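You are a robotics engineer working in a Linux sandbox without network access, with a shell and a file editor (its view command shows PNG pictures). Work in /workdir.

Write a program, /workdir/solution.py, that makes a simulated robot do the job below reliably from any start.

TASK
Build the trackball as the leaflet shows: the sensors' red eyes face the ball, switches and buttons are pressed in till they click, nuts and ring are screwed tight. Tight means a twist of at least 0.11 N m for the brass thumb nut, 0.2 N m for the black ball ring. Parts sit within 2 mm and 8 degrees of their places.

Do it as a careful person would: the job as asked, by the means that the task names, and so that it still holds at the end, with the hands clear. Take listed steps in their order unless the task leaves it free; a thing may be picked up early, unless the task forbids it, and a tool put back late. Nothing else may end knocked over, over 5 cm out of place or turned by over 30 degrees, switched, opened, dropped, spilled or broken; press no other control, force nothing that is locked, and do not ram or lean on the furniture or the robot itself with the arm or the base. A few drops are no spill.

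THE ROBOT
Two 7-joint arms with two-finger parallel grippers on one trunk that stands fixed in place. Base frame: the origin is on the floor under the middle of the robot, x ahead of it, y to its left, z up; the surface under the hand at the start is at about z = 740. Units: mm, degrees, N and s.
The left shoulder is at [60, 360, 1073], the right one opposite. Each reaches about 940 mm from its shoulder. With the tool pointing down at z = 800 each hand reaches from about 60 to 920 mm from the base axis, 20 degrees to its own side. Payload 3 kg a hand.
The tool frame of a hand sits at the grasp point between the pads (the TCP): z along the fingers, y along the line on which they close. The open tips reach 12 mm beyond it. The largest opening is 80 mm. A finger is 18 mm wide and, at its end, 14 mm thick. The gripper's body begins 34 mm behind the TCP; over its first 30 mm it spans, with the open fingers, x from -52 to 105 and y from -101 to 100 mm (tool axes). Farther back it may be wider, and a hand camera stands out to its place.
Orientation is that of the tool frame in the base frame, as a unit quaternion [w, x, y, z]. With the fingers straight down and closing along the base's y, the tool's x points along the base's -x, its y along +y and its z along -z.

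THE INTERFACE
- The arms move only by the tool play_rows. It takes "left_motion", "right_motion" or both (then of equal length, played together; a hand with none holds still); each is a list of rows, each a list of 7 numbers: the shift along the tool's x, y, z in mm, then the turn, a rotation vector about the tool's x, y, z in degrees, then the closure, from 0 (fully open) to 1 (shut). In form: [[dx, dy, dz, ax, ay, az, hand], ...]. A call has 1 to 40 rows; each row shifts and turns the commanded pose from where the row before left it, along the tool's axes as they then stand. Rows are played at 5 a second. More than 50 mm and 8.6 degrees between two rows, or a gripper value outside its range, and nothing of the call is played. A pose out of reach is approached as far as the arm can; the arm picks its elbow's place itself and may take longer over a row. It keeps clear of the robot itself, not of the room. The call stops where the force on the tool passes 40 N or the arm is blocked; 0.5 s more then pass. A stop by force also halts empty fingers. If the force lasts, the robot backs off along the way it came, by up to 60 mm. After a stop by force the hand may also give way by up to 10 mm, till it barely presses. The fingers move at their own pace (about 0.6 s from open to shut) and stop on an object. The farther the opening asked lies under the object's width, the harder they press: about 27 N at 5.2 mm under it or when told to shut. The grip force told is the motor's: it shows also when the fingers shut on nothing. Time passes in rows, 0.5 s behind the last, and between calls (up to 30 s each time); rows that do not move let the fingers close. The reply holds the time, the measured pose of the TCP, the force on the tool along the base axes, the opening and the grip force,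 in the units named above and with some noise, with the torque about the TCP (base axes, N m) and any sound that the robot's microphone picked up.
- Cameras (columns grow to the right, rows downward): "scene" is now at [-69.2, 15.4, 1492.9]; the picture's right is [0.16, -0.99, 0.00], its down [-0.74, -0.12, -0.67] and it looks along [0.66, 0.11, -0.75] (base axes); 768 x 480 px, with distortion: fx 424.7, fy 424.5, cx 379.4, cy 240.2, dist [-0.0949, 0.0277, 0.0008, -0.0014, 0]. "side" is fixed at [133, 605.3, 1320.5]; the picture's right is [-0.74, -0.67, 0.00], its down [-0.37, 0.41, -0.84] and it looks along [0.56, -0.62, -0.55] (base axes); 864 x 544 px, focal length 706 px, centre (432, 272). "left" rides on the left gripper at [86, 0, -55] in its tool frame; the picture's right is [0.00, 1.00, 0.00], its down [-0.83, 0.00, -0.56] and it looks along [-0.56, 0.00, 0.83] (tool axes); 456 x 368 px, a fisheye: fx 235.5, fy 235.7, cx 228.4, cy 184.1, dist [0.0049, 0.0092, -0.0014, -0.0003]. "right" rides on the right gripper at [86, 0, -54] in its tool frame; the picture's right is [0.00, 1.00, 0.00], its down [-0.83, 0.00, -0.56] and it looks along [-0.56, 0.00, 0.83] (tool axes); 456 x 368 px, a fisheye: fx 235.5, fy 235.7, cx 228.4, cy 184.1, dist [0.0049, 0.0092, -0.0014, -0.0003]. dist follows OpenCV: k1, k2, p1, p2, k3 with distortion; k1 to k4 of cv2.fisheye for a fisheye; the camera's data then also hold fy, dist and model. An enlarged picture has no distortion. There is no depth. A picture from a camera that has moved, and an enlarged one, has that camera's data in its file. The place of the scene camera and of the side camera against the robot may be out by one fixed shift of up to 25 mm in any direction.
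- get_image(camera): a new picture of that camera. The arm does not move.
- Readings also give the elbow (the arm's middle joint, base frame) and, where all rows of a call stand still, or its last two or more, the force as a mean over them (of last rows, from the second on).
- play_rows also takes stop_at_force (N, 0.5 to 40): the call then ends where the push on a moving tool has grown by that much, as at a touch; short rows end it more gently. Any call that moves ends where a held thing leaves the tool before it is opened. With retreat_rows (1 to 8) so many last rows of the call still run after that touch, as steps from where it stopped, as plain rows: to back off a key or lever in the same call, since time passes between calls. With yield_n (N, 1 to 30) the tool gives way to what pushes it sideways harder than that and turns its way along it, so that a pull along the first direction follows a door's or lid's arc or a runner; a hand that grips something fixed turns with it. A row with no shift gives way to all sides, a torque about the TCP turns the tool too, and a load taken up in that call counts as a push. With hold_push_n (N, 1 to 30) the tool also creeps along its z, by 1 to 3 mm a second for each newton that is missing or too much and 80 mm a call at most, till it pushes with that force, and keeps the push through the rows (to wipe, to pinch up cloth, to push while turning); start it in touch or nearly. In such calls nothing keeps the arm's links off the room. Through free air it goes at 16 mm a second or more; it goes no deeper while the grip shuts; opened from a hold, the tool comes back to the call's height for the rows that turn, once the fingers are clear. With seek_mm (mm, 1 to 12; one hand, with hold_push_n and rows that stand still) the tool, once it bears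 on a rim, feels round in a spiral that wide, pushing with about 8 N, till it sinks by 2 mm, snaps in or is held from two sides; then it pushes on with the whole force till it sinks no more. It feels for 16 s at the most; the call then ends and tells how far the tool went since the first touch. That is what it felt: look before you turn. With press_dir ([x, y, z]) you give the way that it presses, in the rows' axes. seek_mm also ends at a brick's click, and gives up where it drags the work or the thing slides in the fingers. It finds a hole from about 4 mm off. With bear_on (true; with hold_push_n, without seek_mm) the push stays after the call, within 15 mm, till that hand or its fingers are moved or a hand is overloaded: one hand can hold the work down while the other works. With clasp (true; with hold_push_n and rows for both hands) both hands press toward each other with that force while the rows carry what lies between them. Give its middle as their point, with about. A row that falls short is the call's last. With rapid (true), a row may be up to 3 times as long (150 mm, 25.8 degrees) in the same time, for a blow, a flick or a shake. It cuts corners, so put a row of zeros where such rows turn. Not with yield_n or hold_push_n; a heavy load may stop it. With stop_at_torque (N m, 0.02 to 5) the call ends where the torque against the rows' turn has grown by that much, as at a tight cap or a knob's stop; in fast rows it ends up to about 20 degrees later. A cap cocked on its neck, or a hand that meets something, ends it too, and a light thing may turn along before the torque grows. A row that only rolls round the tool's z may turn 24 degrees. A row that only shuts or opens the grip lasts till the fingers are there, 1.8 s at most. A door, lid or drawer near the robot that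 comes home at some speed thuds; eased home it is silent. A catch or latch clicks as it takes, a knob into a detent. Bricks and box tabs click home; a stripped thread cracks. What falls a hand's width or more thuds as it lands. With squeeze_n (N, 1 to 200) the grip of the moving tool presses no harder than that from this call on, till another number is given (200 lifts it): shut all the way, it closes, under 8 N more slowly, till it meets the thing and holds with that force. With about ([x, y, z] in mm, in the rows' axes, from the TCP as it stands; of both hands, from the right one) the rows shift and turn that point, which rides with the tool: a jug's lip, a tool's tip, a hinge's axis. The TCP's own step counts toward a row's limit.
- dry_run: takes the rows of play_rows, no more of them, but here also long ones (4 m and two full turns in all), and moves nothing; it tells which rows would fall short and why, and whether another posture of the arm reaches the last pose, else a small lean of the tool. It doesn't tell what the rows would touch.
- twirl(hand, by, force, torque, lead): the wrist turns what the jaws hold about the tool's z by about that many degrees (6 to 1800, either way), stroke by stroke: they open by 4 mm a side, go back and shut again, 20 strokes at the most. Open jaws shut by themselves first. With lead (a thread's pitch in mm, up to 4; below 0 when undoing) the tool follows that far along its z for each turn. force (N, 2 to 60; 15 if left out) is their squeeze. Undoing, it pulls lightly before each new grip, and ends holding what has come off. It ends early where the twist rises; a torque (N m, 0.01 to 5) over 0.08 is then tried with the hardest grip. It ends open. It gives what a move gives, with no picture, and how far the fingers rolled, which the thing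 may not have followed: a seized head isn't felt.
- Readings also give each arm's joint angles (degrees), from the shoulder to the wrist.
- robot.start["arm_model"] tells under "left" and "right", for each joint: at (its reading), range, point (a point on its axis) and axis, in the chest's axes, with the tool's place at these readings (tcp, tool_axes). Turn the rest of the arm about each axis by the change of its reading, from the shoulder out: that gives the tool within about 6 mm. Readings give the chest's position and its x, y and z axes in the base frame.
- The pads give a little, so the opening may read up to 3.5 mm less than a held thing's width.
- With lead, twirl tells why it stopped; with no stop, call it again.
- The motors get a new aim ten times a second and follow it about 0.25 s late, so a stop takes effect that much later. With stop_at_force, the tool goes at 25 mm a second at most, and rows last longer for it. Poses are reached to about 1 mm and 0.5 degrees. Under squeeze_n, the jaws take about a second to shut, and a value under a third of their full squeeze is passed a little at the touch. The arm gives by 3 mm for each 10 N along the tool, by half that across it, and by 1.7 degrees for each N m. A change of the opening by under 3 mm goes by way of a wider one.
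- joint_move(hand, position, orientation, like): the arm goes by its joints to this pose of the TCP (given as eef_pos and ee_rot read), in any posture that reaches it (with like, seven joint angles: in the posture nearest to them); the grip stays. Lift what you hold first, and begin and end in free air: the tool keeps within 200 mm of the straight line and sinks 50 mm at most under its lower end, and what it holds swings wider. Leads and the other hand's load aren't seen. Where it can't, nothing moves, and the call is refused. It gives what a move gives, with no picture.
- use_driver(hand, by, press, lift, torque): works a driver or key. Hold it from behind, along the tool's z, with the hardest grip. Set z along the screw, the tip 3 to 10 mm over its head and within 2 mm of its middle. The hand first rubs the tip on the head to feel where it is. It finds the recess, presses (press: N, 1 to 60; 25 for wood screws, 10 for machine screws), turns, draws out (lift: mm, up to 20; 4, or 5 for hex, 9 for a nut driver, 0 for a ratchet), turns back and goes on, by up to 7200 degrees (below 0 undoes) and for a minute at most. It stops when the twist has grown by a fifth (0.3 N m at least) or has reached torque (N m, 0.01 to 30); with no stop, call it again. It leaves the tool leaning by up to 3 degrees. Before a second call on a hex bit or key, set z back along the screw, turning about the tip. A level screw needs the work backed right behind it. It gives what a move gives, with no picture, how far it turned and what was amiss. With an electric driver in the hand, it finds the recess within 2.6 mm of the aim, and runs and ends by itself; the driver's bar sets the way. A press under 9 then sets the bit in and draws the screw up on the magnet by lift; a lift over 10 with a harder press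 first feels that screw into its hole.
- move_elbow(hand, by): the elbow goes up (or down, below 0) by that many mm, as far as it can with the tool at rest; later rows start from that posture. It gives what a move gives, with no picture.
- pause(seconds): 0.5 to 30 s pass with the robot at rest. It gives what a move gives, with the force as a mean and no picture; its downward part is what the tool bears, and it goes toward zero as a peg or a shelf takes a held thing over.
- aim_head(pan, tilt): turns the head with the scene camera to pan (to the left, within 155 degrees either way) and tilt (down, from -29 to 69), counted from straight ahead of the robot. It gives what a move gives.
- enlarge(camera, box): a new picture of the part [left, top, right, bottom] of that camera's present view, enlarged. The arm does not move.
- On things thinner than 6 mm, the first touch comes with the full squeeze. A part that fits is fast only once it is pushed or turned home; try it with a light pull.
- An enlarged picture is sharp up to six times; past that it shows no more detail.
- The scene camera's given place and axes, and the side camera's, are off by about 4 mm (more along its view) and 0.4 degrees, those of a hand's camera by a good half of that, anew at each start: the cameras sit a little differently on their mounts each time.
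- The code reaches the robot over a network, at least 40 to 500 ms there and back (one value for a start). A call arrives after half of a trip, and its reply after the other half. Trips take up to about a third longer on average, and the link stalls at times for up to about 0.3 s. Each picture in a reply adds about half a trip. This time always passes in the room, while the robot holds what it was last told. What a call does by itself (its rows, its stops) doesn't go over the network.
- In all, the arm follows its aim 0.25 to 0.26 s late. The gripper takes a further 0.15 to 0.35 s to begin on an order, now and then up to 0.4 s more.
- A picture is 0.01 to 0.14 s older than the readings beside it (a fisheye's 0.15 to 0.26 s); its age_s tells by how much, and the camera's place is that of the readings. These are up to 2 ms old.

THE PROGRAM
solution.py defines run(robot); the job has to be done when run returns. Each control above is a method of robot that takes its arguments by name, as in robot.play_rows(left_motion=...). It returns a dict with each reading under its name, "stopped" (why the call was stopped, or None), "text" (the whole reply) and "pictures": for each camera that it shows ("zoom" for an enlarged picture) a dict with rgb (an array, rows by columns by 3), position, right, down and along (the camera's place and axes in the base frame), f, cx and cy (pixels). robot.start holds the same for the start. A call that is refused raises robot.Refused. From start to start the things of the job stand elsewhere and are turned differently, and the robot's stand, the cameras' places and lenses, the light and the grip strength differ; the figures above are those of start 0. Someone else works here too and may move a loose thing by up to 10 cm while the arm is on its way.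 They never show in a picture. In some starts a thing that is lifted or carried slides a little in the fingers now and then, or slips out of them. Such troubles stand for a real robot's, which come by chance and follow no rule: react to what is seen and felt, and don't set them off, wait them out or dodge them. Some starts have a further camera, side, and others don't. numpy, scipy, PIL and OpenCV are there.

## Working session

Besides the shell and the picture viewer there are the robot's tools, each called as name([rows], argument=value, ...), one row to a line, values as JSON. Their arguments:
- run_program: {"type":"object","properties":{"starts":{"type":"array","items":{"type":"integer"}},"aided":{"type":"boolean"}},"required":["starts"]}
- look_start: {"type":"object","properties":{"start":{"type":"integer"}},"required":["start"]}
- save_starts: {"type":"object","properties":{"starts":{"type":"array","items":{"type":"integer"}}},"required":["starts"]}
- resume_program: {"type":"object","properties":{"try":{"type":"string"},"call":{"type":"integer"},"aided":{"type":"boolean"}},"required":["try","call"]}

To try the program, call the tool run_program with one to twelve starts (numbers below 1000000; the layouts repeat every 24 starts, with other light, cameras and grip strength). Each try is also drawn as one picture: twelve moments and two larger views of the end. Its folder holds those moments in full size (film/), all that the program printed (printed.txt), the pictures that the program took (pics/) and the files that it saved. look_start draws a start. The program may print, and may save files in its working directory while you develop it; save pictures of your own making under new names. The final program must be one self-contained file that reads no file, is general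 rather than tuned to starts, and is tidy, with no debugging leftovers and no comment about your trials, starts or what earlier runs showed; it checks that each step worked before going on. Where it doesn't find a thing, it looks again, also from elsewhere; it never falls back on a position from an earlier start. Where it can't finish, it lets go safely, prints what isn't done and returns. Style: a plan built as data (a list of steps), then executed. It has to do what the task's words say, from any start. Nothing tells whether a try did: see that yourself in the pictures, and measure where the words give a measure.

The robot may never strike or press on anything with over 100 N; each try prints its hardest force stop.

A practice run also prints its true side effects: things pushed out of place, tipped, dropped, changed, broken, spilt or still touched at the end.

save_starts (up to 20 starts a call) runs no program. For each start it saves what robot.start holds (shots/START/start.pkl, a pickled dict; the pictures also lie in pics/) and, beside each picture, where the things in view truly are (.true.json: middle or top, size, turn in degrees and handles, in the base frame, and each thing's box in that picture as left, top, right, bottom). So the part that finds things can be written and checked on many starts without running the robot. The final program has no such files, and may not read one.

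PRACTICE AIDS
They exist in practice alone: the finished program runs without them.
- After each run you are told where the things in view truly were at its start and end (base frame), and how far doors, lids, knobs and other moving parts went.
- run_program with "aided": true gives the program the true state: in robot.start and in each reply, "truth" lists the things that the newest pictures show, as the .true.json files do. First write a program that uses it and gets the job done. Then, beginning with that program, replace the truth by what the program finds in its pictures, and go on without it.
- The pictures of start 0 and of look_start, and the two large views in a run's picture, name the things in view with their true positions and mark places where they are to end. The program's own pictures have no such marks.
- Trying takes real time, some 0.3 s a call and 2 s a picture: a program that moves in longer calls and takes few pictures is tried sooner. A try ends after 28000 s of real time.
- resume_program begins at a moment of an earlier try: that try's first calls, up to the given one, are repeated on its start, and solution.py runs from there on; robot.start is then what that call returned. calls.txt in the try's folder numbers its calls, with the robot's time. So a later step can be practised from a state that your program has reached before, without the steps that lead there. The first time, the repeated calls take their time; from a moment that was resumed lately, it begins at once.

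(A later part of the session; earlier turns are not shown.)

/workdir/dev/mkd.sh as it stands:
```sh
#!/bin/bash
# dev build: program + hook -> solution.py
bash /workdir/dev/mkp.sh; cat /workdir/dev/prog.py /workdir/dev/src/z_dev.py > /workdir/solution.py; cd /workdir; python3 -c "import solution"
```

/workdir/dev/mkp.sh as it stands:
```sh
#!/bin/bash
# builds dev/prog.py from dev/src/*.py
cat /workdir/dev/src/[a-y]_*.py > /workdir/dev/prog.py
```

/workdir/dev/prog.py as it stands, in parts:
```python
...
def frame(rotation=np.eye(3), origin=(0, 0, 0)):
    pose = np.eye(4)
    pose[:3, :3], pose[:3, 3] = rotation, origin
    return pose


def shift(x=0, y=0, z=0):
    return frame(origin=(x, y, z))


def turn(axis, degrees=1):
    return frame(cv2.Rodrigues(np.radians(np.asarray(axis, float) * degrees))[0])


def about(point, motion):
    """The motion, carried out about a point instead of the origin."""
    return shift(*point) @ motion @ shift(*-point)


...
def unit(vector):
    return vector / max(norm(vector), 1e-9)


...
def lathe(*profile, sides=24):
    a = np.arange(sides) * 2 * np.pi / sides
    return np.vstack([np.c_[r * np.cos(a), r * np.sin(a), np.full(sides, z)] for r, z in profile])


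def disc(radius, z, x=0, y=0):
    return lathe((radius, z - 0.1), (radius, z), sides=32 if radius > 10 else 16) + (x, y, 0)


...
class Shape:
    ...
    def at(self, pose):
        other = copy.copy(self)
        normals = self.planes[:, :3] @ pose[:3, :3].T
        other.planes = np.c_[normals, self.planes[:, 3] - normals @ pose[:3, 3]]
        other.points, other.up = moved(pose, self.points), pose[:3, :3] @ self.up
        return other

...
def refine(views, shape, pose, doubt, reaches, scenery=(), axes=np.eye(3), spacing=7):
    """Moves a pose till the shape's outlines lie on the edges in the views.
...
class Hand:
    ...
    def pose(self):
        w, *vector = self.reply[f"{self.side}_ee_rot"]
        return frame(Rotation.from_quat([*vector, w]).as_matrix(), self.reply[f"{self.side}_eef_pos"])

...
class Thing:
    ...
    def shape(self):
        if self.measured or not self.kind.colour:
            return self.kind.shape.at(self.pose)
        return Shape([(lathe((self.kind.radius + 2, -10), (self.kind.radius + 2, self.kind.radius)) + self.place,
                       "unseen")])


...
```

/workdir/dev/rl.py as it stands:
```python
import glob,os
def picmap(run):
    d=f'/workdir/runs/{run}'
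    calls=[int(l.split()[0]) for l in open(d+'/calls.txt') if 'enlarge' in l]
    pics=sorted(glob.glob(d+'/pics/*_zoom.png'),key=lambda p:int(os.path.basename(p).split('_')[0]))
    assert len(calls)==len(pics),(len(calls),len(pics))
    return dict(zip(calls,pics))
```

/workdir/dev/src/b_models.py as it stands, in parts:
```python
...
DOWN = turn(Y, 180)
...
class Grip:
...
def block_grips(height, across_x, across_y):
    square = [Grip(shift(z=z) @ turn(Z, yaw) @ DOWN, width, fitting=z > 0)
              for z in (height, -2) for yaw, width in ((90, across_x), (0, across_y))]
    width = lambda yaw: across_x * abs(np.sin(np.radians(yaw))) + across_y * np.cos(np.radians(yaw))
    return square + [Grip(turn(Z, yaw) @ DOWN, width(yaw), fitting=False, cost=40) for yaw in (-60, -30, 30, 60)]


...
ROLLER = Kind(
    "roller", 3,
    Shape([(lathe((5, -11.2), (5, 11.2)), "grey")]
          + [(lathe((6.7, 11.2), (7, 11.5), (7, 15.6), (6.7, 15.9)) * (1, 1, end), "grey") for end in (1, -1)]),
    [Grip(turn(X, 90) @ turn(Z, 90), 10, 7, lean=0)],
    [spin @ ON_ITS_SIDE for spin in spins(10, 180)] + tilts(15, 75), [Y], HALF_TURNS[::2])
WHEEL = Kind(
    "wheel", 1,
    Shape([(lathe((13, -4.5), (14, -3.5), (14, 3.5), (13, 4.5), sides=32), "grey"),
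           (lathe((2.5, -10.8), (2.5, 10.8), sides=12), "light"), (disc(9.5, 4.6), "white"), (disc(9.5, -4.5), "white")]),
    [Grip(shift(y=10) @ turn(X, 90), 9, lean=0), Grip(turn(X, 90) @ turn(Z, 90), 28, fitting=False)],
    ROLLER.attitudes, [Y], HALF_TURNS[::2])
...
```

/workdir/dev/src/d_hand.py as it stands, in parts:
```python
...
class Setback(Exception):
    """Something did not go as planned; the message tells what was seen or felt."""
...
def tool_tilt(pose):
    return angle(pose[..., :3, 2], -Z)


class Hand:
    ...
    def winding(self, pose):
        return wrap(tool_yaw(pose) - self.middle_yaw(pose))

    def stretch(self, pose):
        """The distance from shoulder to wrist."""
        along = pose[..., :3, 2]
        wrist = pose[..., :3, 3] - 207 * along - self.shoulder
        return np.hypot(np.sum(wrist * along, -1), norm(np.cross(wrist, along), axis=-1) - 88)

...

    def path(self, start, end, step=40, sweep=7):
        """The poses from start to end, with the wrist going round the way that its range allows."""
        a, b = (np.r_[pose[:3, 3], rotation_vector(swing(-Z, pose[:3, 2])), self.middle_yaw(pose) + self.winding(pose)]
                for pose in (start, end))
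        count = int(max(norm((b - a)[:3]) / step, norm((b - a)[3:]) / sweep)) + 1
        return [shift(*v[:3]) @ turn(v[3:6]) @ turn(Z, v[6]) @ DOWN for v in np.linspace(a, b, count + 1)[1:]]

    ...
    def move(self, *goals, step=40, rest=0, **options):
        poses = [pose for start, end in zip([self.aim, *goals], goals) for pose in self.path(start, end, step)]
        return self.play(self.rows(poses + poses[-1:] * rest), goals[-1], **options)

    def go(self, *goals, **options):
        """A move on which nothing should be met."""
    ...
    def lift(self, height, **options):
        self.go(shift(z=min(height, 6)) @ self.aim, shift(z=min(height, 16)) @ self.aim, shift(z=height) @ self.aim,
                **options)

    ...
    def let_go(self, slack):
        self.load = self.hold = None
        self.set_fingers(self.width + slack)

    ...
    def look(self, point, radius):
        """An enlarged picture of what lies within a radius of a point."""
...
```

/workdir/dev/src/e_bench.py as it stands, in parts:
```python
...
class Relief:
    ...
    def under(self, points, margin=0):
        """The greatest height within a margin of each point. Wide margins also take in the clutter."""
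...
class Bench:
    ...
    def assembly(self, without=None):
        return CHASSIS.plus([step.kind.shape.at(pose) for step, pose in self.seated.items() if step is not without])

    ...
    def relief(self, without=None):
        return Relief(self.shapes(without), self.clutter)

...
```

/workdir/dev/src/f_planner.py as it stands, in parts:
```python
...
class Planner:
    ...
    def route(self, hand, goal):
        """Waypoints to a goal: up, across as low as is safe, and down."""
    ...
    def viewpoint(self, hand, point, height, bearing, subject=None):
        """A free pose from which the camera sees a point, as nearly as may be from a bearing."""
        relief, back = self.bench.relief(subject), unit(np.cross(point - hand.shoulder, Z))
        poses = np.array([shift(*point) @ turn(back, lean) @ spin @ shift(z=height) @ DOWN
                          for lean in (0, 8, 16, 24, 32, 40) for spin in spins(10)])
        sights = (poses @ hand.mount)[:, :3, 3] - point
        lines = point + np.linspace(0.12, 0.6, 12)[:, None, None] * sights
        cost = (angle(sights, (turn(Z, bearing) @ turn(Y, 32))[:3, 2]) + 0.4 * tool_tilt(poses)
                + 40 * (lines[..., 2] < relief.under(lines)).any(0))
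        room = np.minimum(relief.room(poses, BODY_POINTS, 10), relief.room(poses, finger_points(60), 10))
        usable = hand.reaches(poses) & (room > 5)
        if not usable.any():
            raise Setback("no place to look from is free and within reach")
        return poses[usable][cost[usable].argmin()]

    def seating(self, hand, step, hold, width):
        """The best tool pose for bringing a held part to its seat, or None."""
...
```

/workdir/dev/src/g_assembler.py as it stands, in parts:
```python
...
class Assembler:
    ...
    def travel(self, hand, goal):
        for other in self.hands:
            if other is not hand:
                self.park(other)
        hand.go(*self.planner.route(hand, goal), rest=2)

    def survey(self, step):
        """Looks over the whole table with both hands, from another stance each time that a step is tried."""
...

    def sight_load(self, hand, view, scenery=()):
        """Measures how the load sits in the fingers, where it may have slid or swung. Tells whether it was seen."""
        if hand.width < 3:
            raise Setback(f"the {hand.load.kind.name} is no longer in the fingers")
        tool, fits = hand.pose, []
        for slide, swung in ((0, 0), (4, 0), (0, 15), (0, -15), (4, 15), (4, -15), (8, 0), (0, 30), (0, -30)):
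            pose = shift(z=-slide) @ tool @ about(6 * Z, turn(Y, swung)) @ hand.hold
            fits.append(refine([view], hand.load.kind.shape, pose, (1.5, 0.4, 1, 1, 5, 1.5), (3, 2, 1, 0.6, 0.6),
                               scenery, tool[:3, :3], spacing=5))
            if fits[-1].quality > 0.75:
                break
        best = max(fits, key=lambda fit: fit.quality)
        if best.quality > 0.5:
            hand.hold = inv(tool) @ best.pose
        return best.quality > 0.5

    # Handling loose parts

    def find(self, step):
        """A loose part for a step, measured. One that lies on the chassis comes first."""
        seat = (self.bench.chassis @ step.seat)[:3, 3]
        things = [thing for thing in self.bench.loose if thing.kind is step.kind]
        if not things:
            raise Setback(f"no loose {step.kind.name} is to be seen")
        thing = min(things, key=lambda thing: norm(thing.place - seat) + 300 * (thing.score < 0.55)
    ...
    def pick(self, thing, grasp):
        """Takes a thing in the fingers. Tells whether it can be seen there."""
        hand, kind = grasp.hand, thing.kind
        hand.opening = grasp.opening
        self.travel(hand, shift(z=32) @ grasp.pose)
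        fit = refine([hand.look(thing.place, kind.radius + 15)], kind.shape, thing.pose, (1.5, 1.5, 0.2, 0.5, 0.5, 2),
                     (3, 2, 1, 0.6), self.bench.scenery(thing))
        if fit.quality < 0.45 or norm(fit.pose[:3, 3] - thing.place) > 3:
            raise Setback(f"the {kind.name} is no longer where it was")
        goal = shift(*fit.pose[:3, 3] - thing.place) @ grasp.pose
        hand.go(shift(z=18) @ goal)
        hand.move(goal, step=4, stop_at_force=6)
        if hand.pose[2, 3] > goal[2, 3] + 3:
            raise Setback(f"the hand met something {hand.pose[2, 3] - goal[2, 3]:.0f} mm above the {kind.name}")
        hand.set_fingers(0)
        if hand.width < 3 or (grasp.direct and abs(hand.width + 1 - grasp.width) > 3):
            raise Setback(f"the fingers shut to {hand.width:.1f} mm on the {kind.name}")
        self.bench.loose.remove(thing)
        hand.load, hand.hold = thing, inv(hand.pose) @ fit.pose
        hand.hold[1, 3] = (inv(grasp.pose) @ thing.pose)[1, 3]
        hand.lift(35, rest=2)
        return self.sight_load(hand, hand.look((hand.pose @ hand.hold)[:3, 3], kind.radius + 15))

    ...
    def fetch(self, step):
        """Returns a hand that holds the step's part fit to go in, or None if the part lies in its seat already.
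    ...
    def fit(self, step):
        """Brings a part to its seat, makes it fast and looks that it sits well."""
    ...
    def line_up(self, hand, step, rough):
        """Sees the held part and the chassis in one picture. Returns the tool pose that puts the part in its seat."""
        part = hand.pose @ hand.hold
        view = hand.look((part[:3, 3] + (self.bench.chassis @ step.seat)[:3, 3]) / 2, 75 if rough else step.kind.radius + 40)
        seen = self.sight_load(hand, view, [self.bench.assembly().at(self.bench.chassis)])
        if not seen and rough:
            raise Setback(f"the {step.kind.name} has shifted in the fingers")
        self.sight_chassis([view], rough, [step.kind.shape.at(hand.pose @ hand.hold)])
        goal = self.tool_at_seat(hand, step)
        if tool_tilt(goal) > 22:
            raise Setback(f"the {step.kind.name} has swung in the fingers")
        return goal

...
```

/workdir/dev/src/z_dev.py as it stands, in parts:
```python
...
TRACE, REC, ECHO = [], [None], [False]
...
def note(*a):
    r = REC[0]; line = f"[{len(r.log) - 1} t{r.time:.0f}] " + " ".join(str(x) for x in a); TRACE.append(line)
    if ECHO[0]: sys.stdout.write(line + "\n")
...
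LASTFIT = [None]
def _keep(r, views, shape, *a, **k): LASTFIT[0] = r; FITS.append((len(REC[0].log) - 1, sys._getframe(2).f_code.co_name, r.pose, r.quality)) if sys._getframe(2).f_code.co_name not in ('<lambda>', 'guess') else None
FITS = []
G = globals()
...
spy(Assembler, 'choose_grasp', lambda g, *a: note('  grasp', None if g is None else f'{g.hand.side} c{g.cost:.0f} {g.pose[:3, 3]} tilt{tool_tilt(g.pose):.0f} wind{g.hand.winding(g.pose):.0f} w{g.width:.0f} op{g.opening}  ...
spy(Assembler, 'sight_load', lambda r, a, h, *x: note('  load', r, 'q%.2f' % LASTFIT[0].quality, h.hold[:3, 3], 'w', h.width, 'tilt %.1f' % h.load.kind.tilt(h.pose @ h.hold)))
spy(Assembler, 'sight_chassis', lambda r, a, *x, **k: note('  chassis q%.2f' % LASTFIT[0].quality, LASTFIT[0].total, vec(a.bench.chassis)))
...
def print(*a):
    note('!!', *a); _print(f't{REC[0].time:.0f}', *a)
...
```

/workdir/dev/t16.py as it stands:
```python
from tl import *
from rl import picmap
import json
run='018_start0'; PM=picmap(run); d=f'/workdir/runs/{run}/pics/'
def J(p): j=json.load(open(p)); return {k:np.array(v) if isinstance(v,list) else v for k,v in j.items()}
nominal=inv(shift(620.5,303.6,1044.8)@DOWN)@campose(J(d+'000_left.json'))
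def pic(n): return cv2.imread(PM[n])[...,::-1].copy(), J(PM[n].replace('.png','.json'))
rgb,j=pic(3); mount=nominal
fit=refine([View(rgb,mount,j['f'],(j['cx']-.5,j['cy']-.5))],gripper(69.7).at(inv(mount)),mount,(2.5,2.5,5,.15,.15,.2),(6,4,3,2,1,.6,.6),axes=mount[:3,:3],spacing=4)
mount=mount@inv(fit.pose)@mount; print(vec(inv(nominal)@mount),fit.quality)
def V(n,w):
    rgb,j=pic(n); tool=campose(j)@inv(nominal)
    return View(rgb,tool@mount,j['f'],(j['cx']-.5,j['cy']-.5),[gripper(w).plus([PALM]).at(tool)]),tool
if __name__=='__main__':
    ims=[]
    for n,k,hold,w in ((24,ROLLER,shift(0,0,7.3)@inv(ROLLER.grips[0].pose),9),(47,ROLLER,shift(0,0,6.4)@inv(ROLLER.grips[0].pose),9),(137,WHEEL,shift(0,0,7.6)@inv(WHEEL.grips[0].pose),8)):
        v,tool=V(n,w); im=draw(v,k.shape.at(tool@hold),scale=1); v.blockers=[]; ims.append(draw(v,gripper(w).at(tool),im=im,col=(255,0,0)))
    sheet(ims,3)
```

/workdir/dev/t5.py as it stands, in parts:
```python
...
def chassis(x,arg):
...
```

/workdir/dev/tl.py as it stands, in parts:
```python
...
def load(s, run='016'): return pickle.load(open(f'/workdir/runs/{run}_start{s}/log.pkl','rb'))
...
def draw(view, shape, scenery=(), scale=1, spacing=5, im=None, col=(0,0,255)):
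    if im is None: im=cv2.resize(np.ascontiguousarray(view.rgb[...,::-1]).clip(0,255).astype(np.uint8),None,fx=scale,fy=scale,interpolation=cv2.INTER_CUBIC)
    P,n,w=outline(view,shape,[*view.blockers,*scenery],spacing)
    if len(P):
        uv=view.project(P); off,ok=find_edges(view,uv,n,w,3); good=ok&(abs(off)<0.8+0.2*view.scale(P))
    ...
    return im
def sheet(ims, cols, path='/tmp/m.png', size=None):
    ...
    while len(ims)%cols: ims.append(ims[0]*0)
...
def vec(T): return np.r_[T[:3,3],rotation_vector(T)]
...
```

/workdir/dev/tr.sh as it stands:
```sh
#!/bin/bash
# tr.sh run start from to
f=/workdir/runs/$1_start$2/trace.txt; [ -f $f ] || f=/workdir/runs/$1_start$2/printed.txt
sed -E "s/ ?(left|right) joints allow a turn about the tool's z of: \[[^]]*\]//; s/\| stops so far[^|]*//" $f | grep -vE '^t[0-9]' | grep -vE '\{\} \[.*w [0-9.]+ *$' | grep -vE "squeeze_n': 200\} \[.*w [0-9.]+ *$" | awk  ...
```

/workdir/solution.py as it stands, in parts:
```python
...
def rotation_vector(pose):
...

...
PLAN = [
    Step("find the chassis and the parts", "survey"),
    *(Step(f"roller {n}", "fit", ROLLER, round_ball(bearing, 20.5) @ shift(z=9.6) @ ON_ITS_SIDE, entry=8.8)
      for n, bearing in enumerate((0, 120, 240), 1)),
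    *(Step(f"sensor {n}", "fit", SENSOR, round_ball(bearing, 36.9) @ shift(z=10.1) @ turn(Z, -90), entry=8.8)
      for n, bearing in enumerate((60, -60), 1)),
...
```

View /tmp/m.png

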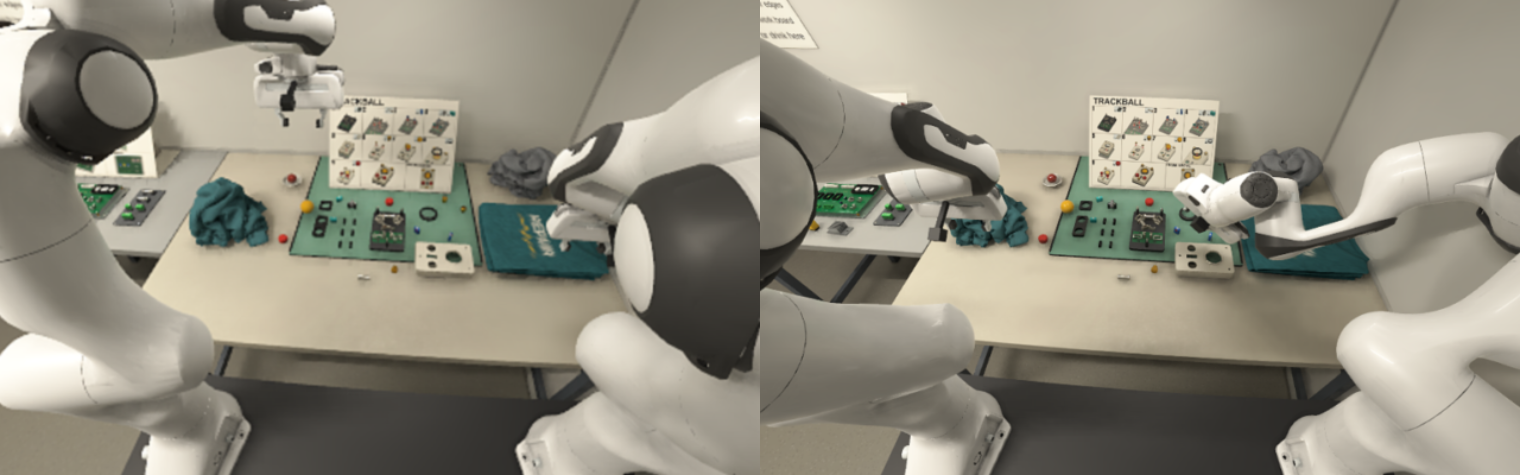

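```bash
cd /workdir/dev; ./tr.sh 018 1 300 554 230 | grep -vE "stop_at_force': 6|chassis q|goal|stock|== rec" | sed -E 's/F \[[^]]*\] Tz [-0-9.]+//; s/stopped in row [0-9]+ \(left hand\)://' | cut -c1-170 | head -95
```

```text
[302 t649]   load True q0.95 [-2.02 -0.   18.45] w 17.2 tilt 0.6
[305 t654]      l {'stop_at_force': 5} [672.4, -5.8, 794.9]  w 17.2 |  the force 
[306 t658]      l {'hold_push_n': 8, 'seek_mm': 3} [673.3, -7.6, 787.5]  w 17.2 | the left tool went since the first touch: [0.8, -1.8, -7.1] |  it sank and bears again, 
[309 t662]   sits sensor 2 True q0.93 72 [-0.16 -0.5   0.45 -0.65  0.17  0.08]
[309 t662] == fit scroll wheel
[313 t671]   recognise wheel 2 q0.96 [732.38 138.07 763.19] tilt 0
[313 t671]   grasp left c1 [732.38 138.07 781.19] tilt0 wind63 w9 op25 direct True
[320 t684]   load True q0.80 [-0.28 -0.06 18.13] w 8.0 tilt 0.3
[322 t687]   load True q0.28 [-0.19 -0.06 18.18] w 8.0 tilt 0.3
[325 t692]   load True q0.56 [-0.19 -0.1  18.09] w 8.0 tilt 0.1
[329 t699]      l {'stop_at_force': 5} [594.2, 20.5, 797.0]  w 8.0 |  the force 
[330 t707]      l {'hold_push_n': 8, 'seek_mm': 3} [593.0, 20.6, 794.2]  w 8.0 | the left tool went since the first touch: [-1.7, 0.1, -1.8] |  it sank and bears again, o
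[333 t710]   sits scroll wheel True q0.82 63 [ 0.27 -0.33  0.6   0.36  0.    0.32]
[333 t710] == fit switch 1
[337 t720]   recognise switch 2 q0.95 [664.06 262.05 755.96] tilt 0
[337 t720]   grasp left c18 [663.99 262.03 766.96] tilt0 wind-13 w10 op20 direct True
[344 t733]   load True q0.95 [ 0.19 -0.02  9.95] w 9.3 tilt 1.5
[346 t737]   load True q0.91 [0.37 0.02 9.85] w 9.3 tilt 0.5
[349 t741]   load True q0.92 [0.09 0.03 9.96] w 9.3 tilt 0.2
[353 t748]      l {'stop_at_force': 5} [591.1, 50.9, 779.9]  w 9.3 |  the force 
[354 t750]      l {'stop_at_force': 12} [591.0, 50.9, 777.6]  w 9.3 | heard: snap |  the force 
[357 t753]   sits switch 1 True q0.80 57 [ 0.09  0.15  0.21  1.42 -0.76  0.93]
[357 t753] == fit switch 2
[363 t767]   recognise switch 2 q0.94 [697.39 319.61 748.66] tilt 1
[363 t767]   grasp left c24 [697.25 319.54 759.66] tilt1 wind-20 w10 op20 direct True
[370 t783]   load True q0.96 [-0.53 -0.02 11.28] w 9.2 tilt 0.7
[372 t788]   load True q0.87 [-0.5   0.05 11.24] w 9.2 tilt 1.4
[375 t792]   load True q0.86 [-0.02  0.04 11.03] w 9.2 tilt 0.5
[379 t798]      l {'stop_at_force': 5} [593.6, -8.2, 779.1]  w 9.2 | heard: snap |  the force 
[382 t802]   sits switch 2 True q0.89 51 [-0.03  0.08  0.29  1.44 -0.35  1.23]
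[382 t802] == inspect look over the inside
[384 t806]   sits roller 1 True q0.73 37 [ 0.39 -0.58  0.32  0.16  0.    0.47]
[384 t806]   sits roller 2 True q0.66 43 [-0.01 -0.49 -0.08 -0.32  0.56  0.29]
[384 t806]   sits roller 3 True q0.67 32 [-0.11 -0.03 -0.23  0.04  0.07 -0.41]
[384 t806]   sits sensor 1 True q0.88 30 [ 0.06 -0.44  0.23  0.08 -0.11 -0.03]
[384 t806]   sits sensor 2 True q0.89 34 [-0.06 -0.66  0.36 -0.42  0.01  0.06]
[384 t806]   sits scroll wheel True q0.85 48 [ 0.39 -0.61  0.22  0.6   0.   -0.12]
[384 t806]   sits switch 1 True q0.70 26 [-0.08 -0.25  0.11  0.14  0.26 -0.4 ]
[384 t806]   sits switch 2 True q0.78 19 [ 0.17 -0.19 -0.03  0.32  0.1  -1.2 ]
[384 t806] == fit cover
[388 t816]   recognise cover 2 q0.97 [ 517.59 -114.95  772.33] tilt 4
[388 t816]   grasp left c4 [551.55 -87.18 779.98] tilt4 wind72 w30 op46 direct True
[395 t828]   load True q0.75 [ 26.33 -36.16   5.32] w 29.6 tilt 4.6
[397 t832]   load True q0.86 [ 26.36 -36.37   5.56] w 29.6 tilt 0.2
[397 t832] !! cover: the chassis is not where it was
[401 t842]      l {'stop_at_force': 4} [434.9, 206.3, 771.8]  w 29.6 |  the force 
[403 t845]   put down [408.63 169.91 766.  ]
[413 t853] == fit cover
[418 t875]   recognise cover 2 q0.98 [409.36 173.92 765.37] tilt 0
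[418 t875]   grasp left c3 [434.14 210.6  770.16] tilt0 wind69 w30 op46 direct True
[425 t889]   load True q0.09 [ 25.97 -36.19   4.34] w 29.7 tilt 0.5
[427 t893]   load True q0.89 [ 26.18 -36.45   4.45] w 29.4 tilt 0.3
[427 t893] !! cover: the chassis is not where it was
[430 t902]      l {'stop_at_force': 4} [433.5, 206.2, 770.1]  w 29.4 |  the force 
[432 t905]   put down [407.4  169.68 765.74]
[442 t912] == fit cover
[447 t934]   recognise cover 2 q0.99 [406.21 168.12 765.35] tilt 0
[447 t934]   grasp left c3 [431.33 204.57 770.09] tilt0 wind69 w30 op46 direct True
[454 t948]   load True q0.78 [ 25.58 -36.03   5.15] w 29.6 tilt 0.2
[456 t952]   load True q0.88 [ 25.93 -35.99   5.08] w 29.4 tilt 0.1
[456 t952] !! cover: the chassis is not where it was
[459 t961]      l {'stop_at_force': 4} [431.7, 205.3, 770.5]  w 29.4 |  the force 
[461 t964]   put down [405.54 169.43 765.69]
[472 t972] == fit cover
[477 t993]   recognise cover 2 q0.98 [405.67 168.93 765.28] tilt 0
[477 t993]   grasp left c3 [431.9  204.58 770.14] tilt0 wind67 w30 op46 direct True
[484 t1007]   load True q0.77 [ 26.01 -36.14   5.11] w 29.6 tilt 0.2
[486 t1011]   load True q0.87 [ 26.07 -36.22   5.18] w 29.6 tilt 0.4
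[486 t1011] !! cover: the chassis is not where it was
[489 t1020]      l {'stop_at_force': 4} [432.5, 204.4, 772.2]  w 29.3 |  the force 
[491 t1022]   put down [406.48 168.16 766.91]
[502 t1031] == fit cover
[508 t1055]   recognise cover 2 q0.99 [406.24 167.78 765.21] tilt 0
[508 t1055]   grasp left c3 [431.86 203.88 770.04] tilt0 wind68 w30 op46 direct True
[515 t1069]   load True q0.77 [ 25.83 -36.1    3.35] w 29.6 tilt 0.4
[517 t1073]   load True q0.85 [ 26.01 -36.07   6.03] w 29.6 tilt 2.3
[517 t1073] !! cover: the chassis is not where it was
[520 t1082]      l {'stop_at_force': 4} [433.4, 205.3, 771.2]  w 29.6 |  the force 
[522 t1085]   put down [407.33 169.19 765.67]
[532 t1091] == fit cover
[539 t1115]   recognise cover 2 q0.98 [406.09 168.97 765.24] tilt 0
[539 t1115]   grasp left c3 [431.91 204.94 769.99] tilt0 wind68 w30 op46 direct True
[546 t1129]   load True q0.78 [ 25.41 -36.     4.85] w 29.6 tilt 0.3
[548 t1133]   load True q0.87 [ 25.77 -35.9    4.75] w 29.6 tilt 0.1
[548 t1133] !! cover: the chassis is not where it was
[551 t1142]      l {'stop_at_force': 4} [430.5, 205.1, 770.4]  w 29.6 |  the force 
[553 t1145]   put down [404.74 169.17 765.76]
[554 t1148] !! Not done: cover, thumb nut 1, thumb nut 2, thumb nut 3, ball, ball ring, button 1, button 2, look over the trackball
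```

```bash
cd /workdir/dev; python3 - <<'EOF'
p='src/b_models.py'; s=open(p).read()
s=s.replace('''          + [(lathe((6.7, 11.2), (7, 11.5), (7, 15.6), (6.7, 15.9)) * (1, 1, end), "grey") for end in (1, -1)]),''',
'''          + [(lathe((6.7, 11.2), (7, 11.5), (7, 15.6), (6.7, 15.9)) * (1, 1, end), "grey") for end in (1, -1)]
          + [(disc(5.85, 16) * (1, 1, end), "red") for end in (1, -1)]),''')
s=s.replace('''(lathe((2.5, -10.8), (2.5, 10.8), sides=12), "light")''','''(lathe((2.5, -10.8), (2.5, 10.8), sides=12), "grey")''')
open(p,'w').write(s)
EOF
bash mkp.sh; cat > t17.py <<'EOF'
from t16 import *
def fitload(v,k,tool,hold,slide=0,swung=0,reaches=(1,.6,.6)):
    return refine([v],k.shape,shift(z=-slide)@tool@about(6*Z,turn(Y,swung))@hold,(.5,.3,.7,.7,2,1),reaches,(),tool[:3,:3],spacing=5)
ims=[]
for n,k,w in ((24,ROLLER,9),(26,ROLLER,9),(29,ROLLER,9),(47,ROLLER,9),(49,ROLLER,9),(52,ROLLER,9),(67,ROLLER,8.6),(72,ROLLER,8.6),(137,WHEEL,8),(139,WHEEL,8),(142,WHEEL,8)):
    g=k.grips[0]; hold=shift(0,0,g.depth)@inv(g.pose); v,tool=V(n,w); f=fitload(v,k,tool,hold)
    print(n,k.name,'q%.2f'%f.quality,f.total,vec(inv(tool)@f.pose@inv(hold)@shift(*hold[:3,3])),[(s,a,round(fitload(v,k,tool,hold,s,a,(1.5,1,.6,.6)).quality,2)) for s,a in ((3,0),(6,0),(-3,0),(0,12),(0,-12))])
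    if n in (24,47,137): ims.append(draw(v,k.shape.at(f.pose)))
sheet(ims,3)
EOF
python3 t17.py
```

```text
[ 1.27 -0.51  1.39  0.    0.01  0.01] 0.9029126213592233
24 roller q0.83 113 [-0.25 -0.06  7.03  0.01 -0.46 -0.15] [(3, 0, 0.32), (6, 0, 0.21), (-3, 0, 0.24), (0, 12, 0.4), (0, -12, 0.53)]
26 roller q0.68 55 [-0.18 -0.03  7.01  0.   -0.18 -0.14] [(3, 0, 0.3), (6, 0, 0.25), (-3, 0, 0.25), (0, 12, 0.38), (0, -12, 0.31)]
29 roller q0.82 64 [-0.27 -0.07  6.98 -0.   -0.42 -0.07] [(3, 0, 0.27), (6, 0, 0.18), (-3, 0, 0.17), (0, 12, 0.43), (0, -12, 0.55)]
47 roller q0.86 114 [-0.52 -0.08  6.12  0.01 -0.43 -0.02] [(3, 0, 0.27), (6, 0, 0.19), (-3, 0, 0.38), (0, 12, 0.36), (0, -12, 0.24)]
49 roller q0.48 54 [-0.24 -0.01  6.55  0.01  1.06 -0.05] [(3, 0, 0.3), (6, 0, 0.18), (-3, 0, 0.48), (0, 12, 0.42), (0, -12, 0.33)]
52 roller q0.80 62 [-0.56 -0.06  6.11  0.   -0.27 -0.08] [(3, 0, 0.34), (6, 0, 0.27), (-3, 0, 0.75), (0, 12, 0.59), (0, -12, 0.3)]
67 roller q0.84 114 [-0.15 -0.09  7.24  0.02 -0.55 -0.15] [(3, 0, 0.29), (6, 0, 0.31), (-3, 0, 0.21), (0, 12, 0.35), (0, -12, 0.52)]
72 roller q0.88 62 [-0.15 -0.02  7.28  0.   -0.5  -0.1 ] [(3, 0, 0.33), (6, 0, 0.18), (-3, 0, 0.24), (0, 12, 0.36), (0, -12, 0.67)]
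137 wheel q0.91 88 [-0.29 -0.14 17.68  0.48 -0.07 -0.25] [(3, 0, 0.32), (6, 0, 0.34), (-3, 0, 0.58), (0, 12, 0.37), (0, -12, 0.59)]
139 wheel q0.74 38 [-0.27 -0.1  17.61  0.03 -0.05 -0.19] [(3, 0, 0.22), (6, 0, 0.3), (-3, 0, 0.34), (0, 12, 0.31), (0, -12, 0.81)]
142 wheel q0.44 50 [-0.02 -0.08 18.15  0.06 -0.03 -0.13] [(3, 0, 0.32), (6, 0, 0.29), (-3, 0, 0.41), (0, 12, 0.32), (0, -12, 0.44)]
```

View /tmp/m.png

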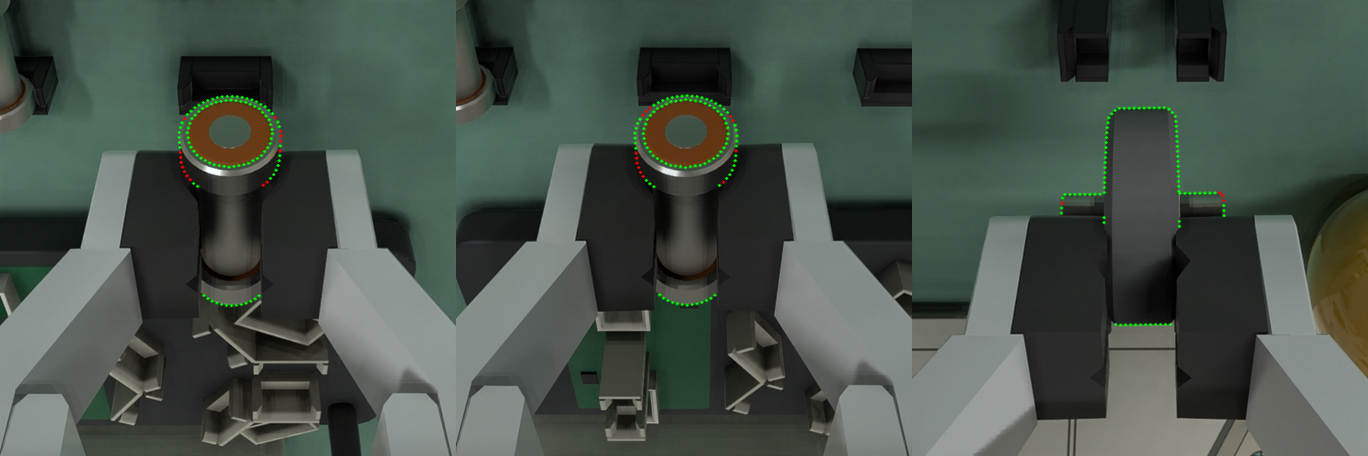

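```bash
cd /workdir/dev; cat > t18.py <<'EOF'
from tl import *
def swivel(st,h):
    sg=1 if h=='left' else -1; q=st[h+'_ee_rot']; T=frame(Rotation.from_quat([*q[1:],q[0]]).as_matrix(), st[h+'_eef_pos'])
    S=np.array([60,360*sg,1073]); W=T[:3,3]-207*T[:3,2]; a=unit(W-S); e=np.array(st[h+'_elbow'])-S; side=unit(np.cross(Z,a))*sg; up=np.cross(a,side)*sg
    return np.degrees(np.arctan2(e@side,e@up))
if __name__=='__main__':
  for s in (0,2,5):
    L=load(s)
    for h in ('left','right'):
        print(s,h,[int(swivel(e['state'],h)) for e in L[12::2]])
        print('   y',[int(e['state'][h+'_elbow'][1]) for e in L[12::4]], 'z',[int(e['state'][h+'_elbow'][2]) for e in L[12::4]])
EOF
python3 t18.py; python3 -c "
import pickle,glob
s=pickle.load(open('/workdir/shots/0/start.pkl','rb')); print([k for k in s]); print(s['text'][-600:])"
```

```text
0 left [0, 0, 0, 0, 8, 13, 25, 5, -1, -1, 12, -3, -4, 12, -4, 0, 7, 0, 0, 4, 0, 3, 3, 3, 3, 3, 3, 3, 3, 3, 3, 3, 3, 3]
   y [337, 337, 242, 319, 273, 317, 284, 332, 324, 334, 312, 376, 376, 376, 376, 376, 376] z [1375, 1375, 1248, 1275, 1313, 1264, 1205, 1283, 1318, 1367, 1383, 1398, 1398, 1398, 1398, 1398, 1398]
0 right [0, 0, 0, 0, 2, 2, 2, 2, 2, 2, 2, 2, 2, 2, 2, 2, 2, 2, 2, 2, 2, 7, 15, 26, 5, 0, 0, 9, -2, -3, 15, -1, 0, 17]
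   y [-326, -326, -373, -373, -373, -373, -373, -370, -370, -369, -371, -231, -252, -303, -294, -320, -218] z [1371, 1371, 1396, 1396, 1396, 1396, 1396, 1397, 1397, 1398, 1398, 1247, 1304, 1333, 1311, 1198, 1180]
2 left [0, 0, 0, 0, 8, 14, 25, 5, 0, -1, 14, 0, -1, 16, -1, -2, 10, -1, 3, 20, -4, -4, -4, -4, -4, -4, -4, -4, -4, -4, -4, -4, -4, -4]
   y [335, 335, 241, 321, 277, 324, 270, 285, 367, 227, 335, 335, 335, 335, 335, 335, 335] z [1377, 1377, 1244, 1273, 1316, 1263, 1243, 1225, 1268, 1160, 1397, 1397, 1397, 1397, 1397, 1397, 1397]
2 right [1, 1, 1, 1, 1, 1, 1, 1, 1, 1, 1, 1, 1, 1, 1, 1, 1, 1, 1, 1, 10, 27, 2, 13, 0, 14, 16, -1, 13, 10, 0, 1, 7, -1]
   y [-331, -331, -364, -364, -364, -364, -364, -364, -364, -364, -225, -233, -242, -319, -348, -283, -260] z [1375, 1375, 1398, 1398, 1398, 1398, 1398, 1398, 1398, 1398, 1224, 1246, 1268, 1197, 1246, 1298, 1328]
5 left [0, 0, 0, 0, 9, 15, 28, 7, 0, 0, 14, -1, -1, 16, -178, 10, -4, 8, 7, -4, 2, 3, -1, 10, 10, 10, 10, 10, 10, 10, 10, 10, 10, 10]
   y [335, 335, 185, 264, 238, 272, 208, 200, 249, 342, 323, 249, 415, 415, 415, 415, 415] z [1376, 1376, 1173, 1236, 1291, 1239, 1133, 1037, 1268, 1300, 1367, 1341, 1393, 1393, 1393, 1393, 1393]
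5 right [0, 0, 0, 0, 1, 1, 1, 0, 1, 1, 1, 1, 1, 1, 1, 1, 1, 1, 1, 1, 1, 1, 1, 4, 21, 0, 14, -3, 13, 15, -2, 10, 1, 4]
   y [-328, -328, -366, -366, -367, -364, -367, -364, -365, -365, -365, -365, -337, -305, -317, -269, -346] z [1375, 1375, 1395, 1395, 1399, 1398, 1396, 1399, 1397, 1397, 1397, 1395, 1293, 1226, 1241, 1147, 1384]
['stopped', 'text', 'time', 'left_eef_pos', 'left_ee_rot', 'left_force', 'left_torque', 'left_width', 'left_grasp_force', 'left_joint angles', 'left_elbow', 'right_eef_pos', 'right_ee_rot', 'right_force', 'right_torque', 'right_width', 'right_grasp_force', 'right_joint angles', 'right_elbow', 'chest position', 'chest axes', 'head pan, tilt', 'pictures', 'arm_model']
ft_force: [-1.0, 0.5, -0.8]
left_torque: [-0.02, -0.05, 0.01]
left_width: 79.9
left_grasp_force: 0.1
left_joint angles: [5.8, 4.1, -0.1, 117.4, 0.0, 58.5, 5.7]
left_elbow: [163.3, 351.8, 1382.6]
right_eef_pos: [649.7, -164.6, 1061.4]
right_ee_rot: [0.0, 0.0, 1.0, 0.0]
right_force: [0.0, 0.1, 0.3]
right_torque: [0.03, 0.02, -0.04]
right_width: 79.9
right_grasp_force: 0.1
right_joint angles: [14.5, 13.1, 4.2, 102.8, -1.0, 64.1, 19.0]
right_elbow: [204.2, -315.5, 1361.3]
chest position: [0.1, -0.1, 1073.1]
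chest axes: [[1.0, 0.0, 0.0], [0.0, 1.0, 0.0], [0.0, 0.0, 1.0]]
head pan, tilt: [9.2, 48.2]
```

```bash
cd /workdir/dev; python3 - <<'EOF'
def sub(p,a,b):
    s=open(p).read(); assert s.count(a)==1,(p,a,s.count(a)); open(p,'w').write(s.replace(a,b))
H='src/d_hand.py'; P='src/f_planner.py'; G='src/g_assembler.py'; B='src/e_bench.py'; M='src/b_models.py'
s=open(H).read(); i=s.index('    def stretch(self'); j=s.index('    def path(self')
s=s[:i]+'''    def posture(self, pose):
        """The distance from shoulder to wrist and, with the elbow up, how far the wrist is bent down."""
        along = pose[..., :3, 2]
        outward = (pose[..., :3, 3] - self.shoulder) * (1, 1, 0)
        outward /= norm(outward, axis=-1, keepdims=True)
        lean = np.arctan2(np.sum(along * outward, -1), -along[..., 2])
        wrist = (pose[..., :3, 3] - 207 * along - self.shoulder
                 - 88 * (np.cos(lean)[..., None] * outward + np.sin(lean)[..., None] * Z))
        stretch = norm(wrist, axis=-1)
        inner = np.arccos(((393 ** 2 + stretch ** 2 - 327 ** 2) / (2 * 393 * stretch)).clip(-1, 1))
        return stretch, 78 + np.degrees(np.arcsin(wrist[..., 2] / stretch) - inner - lean)

    def reaches(self, pose):
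        """Whether the pose is within the arm's range, short of where the other hand waits."""
        stretch, bend = self.posture(pose)
        return ((stretch > 260) & (stretch < 705) & (bend > -20) & (abs(self.winding(pose)) <= self.WINDING)
                & (pose[..., 1, 3] * self.sign > -200))

    def swivel(self):
        """How far the elbow has swung to a side, in mm."""
        across = unit(np.cross(Z, (self.pose @ shift(z=-207))[:3, 3] - self.shoulder))
        return abs((self.reply[f"{self.side}_elbow"] - self.shoulder) @ across)

    def raise_elbow(self):
        if self.swivel() > 130:
            self.reply = self.robot.move_elbow(hand=self.side, by=150)
            self.aim = self.pose

'''+s[j:]
open(H,'w').write(s)
sub(P,'''for lean in (0, 8, 16, 24, 32, 40) for spin''','''for lean in (-16, -8, 0, 8, 16, 24, 32, 40) for spin''')
sub(P,'''+ 0.4 * tool_tilt(poses)
                + 40 * (lines[..., 2] < relief.under(lines)).any(0))''','''+ 1.2 * tool_tilt(poses)
                + 2 * (relief.under(lines) - lines[..., 2]).max(0).clip(0, 15))''')
s=open(G).read(); i=s.index('    def sight_load(self'); j=s.index('    # Handling loose parts')
s=s[:i]+'''    def sight_load(self, hand):
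        """Measures how the load sits in the fingers, where it may have slid or swung. Tells whether it was seen."""
        kind, tool = hand.load.kind, hand.pose
        if hand.width < 3:
            raise Setback(f"the {kind.name} is no longer in the fingers")
        view = hand.look((tool @ hand.hold)[:3, 3], kind.radius + 15)

        def fit_from(slide, swung, reaches):
            pose = shift(z=-slide) @ tool @ about(6 * Z, turn(Y, swung)) @ hand.hold
            return refine([view], kind.shape, pose, (0.5, 0.3, 0.8, 0.8, 2.5, 1), reaches, (), tool[:3, :3], spacing=5)

        best = fit_from(0, 0, (1, 0.6, 0.6))
        if best.quality < 0.75:
            other = max((fit_from(slide, swung, (2, 1.5, 1, 0.6, 0.6)) for slide in (0, 2, 4, 7, 10)
                         for swung in (0, 10, -10, 22, -22)), key=lambda fit: fit.quality)
            best = other if other.quality > best.quality + 0.15 else best
        if best.quality > 0.45:
            hand.hold = inv(tool) @ best.pose
        return best.quality > 0.45

'''+s[j:]
open(G,'w').write(s)
sub(G,'''return self.sight_load(hand, hand.look((hand.pose @ hand.hold)[:3, 3], kind.radius + 15))''','''return self.sight_load(hand)''')
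sub(G,'''        part = hand.pose @ hand.hold
        view = hand.look((part[:3, 3] + (self.bench.chassis @ step.seat)[:3, 3]) / 2, 75 if rough else step.kind.radius + 40)
        seen = self.sight_load(hand, view, [self.bench.assembly().at(self.bench.chassis)])
        if not seen and rough:
            raise Setback(f"the {step.kind.name} has shifted in the fingers")
''','''        if not self.sight_load(hand) and rough:
            raise Setback(f"the {step.kind.name} has shifted in the fingers")
        view = hand.look((self.bench.chassis @ step.seat)[:3, 3], 80 if rough else 60)
''')
sub(G,'''        hand.go(*self.planner.route(hand, goal), rest=2)
''','''        hand.go(*self.planner.route(hand, goal), rest=2)
        hand.raise_elbow()
''')
sub(M,'''    square = [Grip(shift(z=z) @ turn(Z, yaw) @ DOWN, width, fitting=z > 0)
              for z in (height, -2) for yaw, width in ((90, across_x), (0, across_y))]''','''    square = [Grip(shift(z=z) @ turn(Z, yaw) @ DOWN, width, fitting=z > 0, cost=cost)
              for z in (height, -2) for yaw, width, cost in ((90, across_x, 0), (0, across_y, 12))]''')
EOF
sed -i "s/def _keep(r, views, shape, \*a, \*\*k): LASTFIT\[0\] = r;/def _keep(r, views, shape, *a, **k): LASTFIT[0] = r; RECENT.append(r); del RECENT[:-26];/; s/^FITS = \[\]/FITS, RECENT = [], []/; s/note('  load', r, 'q%.2f' % LASTFIT\[0\].quality,/note('  load', r, 'q%.2f' % min(RECENT[::-1], key=lambda f: abs(f.pose - h.pose @ h.hold).max()).quality,/" src/z_dev.py
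cat > x1.py <<'EOF'

def trial(a, hand, step, goal, off, method):
    up = shift(z=step.entry + 3) @ goal
    hand.aim = hand.pose; hand.move(shift(z=up[2, 3] - hand.pose[2, 3]) @ hand.aim, step=4)
    hand.move(up, rest=2); goal = a.line_up(hand, step, False); c0 = a.bench.chassis.copy()
    tgt = goal @ shift(*off, 0)
    for _ in range(3):
        if norm((hand.pose - tgt)[:2, 3]) > 0.35:
            hand.aim = hand.pose; hand.move(shift(z=step.entry + 3) @ tgt, rest=1)
    real = (inv(goal) @ hand.pose)[:2, 3]; t0 = REC[0].time
    down = shift(z=goal[2, 3] - hand.pose[2, 3] - 1.5 + step.short) @ hand.aim
    if method == 'push12': stop = hand.move(shift(z=-3) @ down, step=2, stop_at_force=12)
    if method == 'yield': stop = hand.move(down, step=2, stop_at_force=8, yield_n=1)
    if method == 'creep':
        hand.move(down, step=2, stop_at_force=4); stop = hand.move(hand.aim, rest=6, hold_push_n=7, yield_n=1)
    if method == 'creep0':
        hand.move(down, step=2, stop_at_force=4); stop = hand.move(hand.aim, rest=6, hold_push_n=10)
    e = inv(goal) @ hand.pose
    note('TRIAL', step.name, method, 'off', real, '-> gap %.1f' % (hand.pose[2, 3] - goal[2, 3]), 'at', e[:2, 3], 'rot', rotation_vector(e), 'F', hand.reply[hand.side + '_force'], 't%.1f' % (REC[0].time - t0), (stop or '')[30:70])
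    return goal
def _run(robot):
    a = Assembler(robot); a.survey(PLAN[0])
    for step in (PLAN[1], PLAN[4], PLAN[6]):
        hand = a.fetch(step)
        a.travel(hand, shift(z=step.entry + 30) @ a.planner.seating(hand, step, hand.hold, hand.width))
        goal = a.line_up(hand, step, True)
        for off in ((0, 0), (1, 0), (-1.6, 0), (0, 1), (0, -1.6), (1.2, 1.2)):
            for method in ('push12', 'yield', 'creep', 'creep0'):
                goal = trial(a, hand, step, goal, off, method)
        trial(a, hand, step, goal, (0, 0), 'creep'); a.bench.seated[step] = step.seat
        hand.let_go(6); hand.lift(50)
EOF
bash mkd.sh; cat x1.py >> ../solution.py
```

```text
(no output)
```

run_program(starts=[0,4], aided=true)

```text
start 0: the program ran to its end; ended at 863 s after 648 calls; force stops 0; side effects: none; picture: runs/019_start0/film.png
truly, at the start (base frame, mm): steel roller middle [568.0, 138.0, 759.0], turned -90.0 degrees; steel roller middle [616.0, 138.0, 759.0], turned -90.0 degrees; steel roller middle [664.0, 138.0, 759.0], turned -90.0 degrees; blue sensor middle [745.0, -107.0, 757.0], turned -140.0 degrees; blue sensor middle [644.0, -209.0, 757.0], turned 175.0 degrees; grey scroll wheel middle [732.0, 138.0, 763.0], turned -90.0 degrees; trackball cover middle [603.0, -110.0, 762.0], turned 89.0 degrees; yellow ball middle [792.0, 195.0, 769.0], turned -137.0 degrees; teal click switch middle [495.0, 189.0, 749.0], turned -169.0 degrees; teal click switch middle [704.0, 339.0, 749.0], turned 129.0 degrees; brass thumb nut middle [566.0, 180.0, 756.0], turned 80.0 degrees; brass thumb nut middle [593.0, -210.0, 756.0], turned -56.0 degrees; brass thumb nut middle [741.0, -11.0, 756.0], turned 1.0 degrees; black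 ball ring middle [760.0, -166.0, 752.0], turned -90.0 degrees; red button middle [397.0, 170.0, 749.0], turned -17.0 degrees; red button middle [498.0, 286.0, 749.0], turned -108.0 degrees
truly, at the end (base frame, mm): steel roller middle [569.0, 138.0, 759.0], turned -90.0 degrees; steel roller middle [617.0, 138.0, 759.0], turned -90.0 degrees; steel roller middle [662.0, 22.0, 769.0], turned -91.0 degrees; blue sensor middle [660.0, 54.0, 769.0], turned -31.0 degrees; blue sensor middle [644.0, -209.0, 757.0], turned 175.0 degrees; grey scroll wheel middle [582.0, 23.0, 776.0], turned -91.0 degrees; trackball cover middle [603.0, -110.0, 762.0], turned 89.0 degrees; yellow ball middle [792.0, 195.0, 769.0], turned -137.0 degrees; teal click switch middle [495.0, 189.0, 749.0], turned -169.0 degrees; teal click switch middle [704.0, 339.0, 749.0], turned 129.0 degrees; brass thumb nut middle [566.0, 180.0, 756.0], turned 80.0 degrees; brass thumb nut middle [593.0, -210.0, 756.0], turned -56.0 degrees; brass thumb nut middle [741.0, -11.0, 756.0], turned 1.0 degrees; black ball ring middle [760.0, -166.0, 752.0], turned -90.0 degrees; red button middle [397.0, 170.0, 749.0], turned -17.0 degrees; red button middle [498.0, 286.0, 749.0], turned -108.0 degrees

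start 4: the program ran to its end; ended at 722 s after 634 calls; force stops 0; side effects: none; picture: runs/019_start4/film.png
truly, at the start (base frame, mm): steel roller middle [568.0, 138.0, 759.0], turned -90.0 degrees; steel roller middle [616.0, 138.0, 759.0], turned -90.0 degrees; steel roller middle [664.0, 138.0, 759.0], turned -90.0 degrees; blue sensor middle [497.0, 142.0, 750.0], turned 6.0 degrees; blue sensor middle [724.0, -96.0, 757.0], turned -88.0 degrees; grey scroll wheel middle [732.0, 138.0, 763.0], turned -90.0 degrees; trackball cover middle [529.0, -141.0, 762.0], turned -28.0 degrees; yellow ball middle [491.0, 270.0, 762.0], turned -131.0 degrees; teal click switch middle [674.0, 180.0, 755.0], turned -143.0 degrees; teal click switch middle [701.0, 356.0, 749.0], turned 149.0 degrees; brass thumb nut middle [694.0, -201.0, 756.0], turned -12.0 degrees; brass thumb nut middle [783.0, 25.0, 756.0], turned 162.0 degrees; brass thumb nut middle [644.0, -87.0, 756.0], turned 38.0 degrees; black ball ring middle [774.0, -201.0, 752.0], turned -79.0 degrees; red button middle [511.0, 71.0, 752.0], turned 109.0 degrees; red button middle [783.0, 231.0, 756.0], turned -138.0 degrees
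truly, at the end (base frame, mm): steel roller middle [569.0, 138.0, 759.0], turned -90.0 degrees; steel roller middle [617.0, 138.0, 759.0], turned -90.0 degrees; steel roller middle [669.0, 21.0, 769.0], turned -91.0 degrees; blue sensor middle [497.0, 142.0, 750.0], turned 6.0 degrees; blue sensor middle [667.0, 53.0, 769.0], turned -31.0 degrees; grey scroll wheel middle [588.0, 22.0, 776.0], turned -91.0 degrees; trackball cover middle [529.0, -141.0, 762.0], turned -28.0 degrees; yellow ball middle [491.0, 270.0, 762.0], turned -131.0 degrees; teal click switch middle [674.0, 180.0, 755.0], turned -143.0 degrees; teal click switch middle [701.0, 356.0, 749.0], turned 149.0 degrees; brass thumb nut middle [694.0, -201.0, 756.0], turned -12.0 degrees; brass thumb nut middle [783.0, 25.0, 756.0], turned 162.0 degrees; brass thumb nut middle [644.0, -87.0, 756.0], turned 38.0 degrees; black ball ring middle [774.0, -201.0, 752.0], turned -79.0 degrees; red button middle [511.0, 71.0, 752.0], turned 109.0 degrees; red button middle [783.0, 231.0, 756.0], turned -138.0 degrees
```

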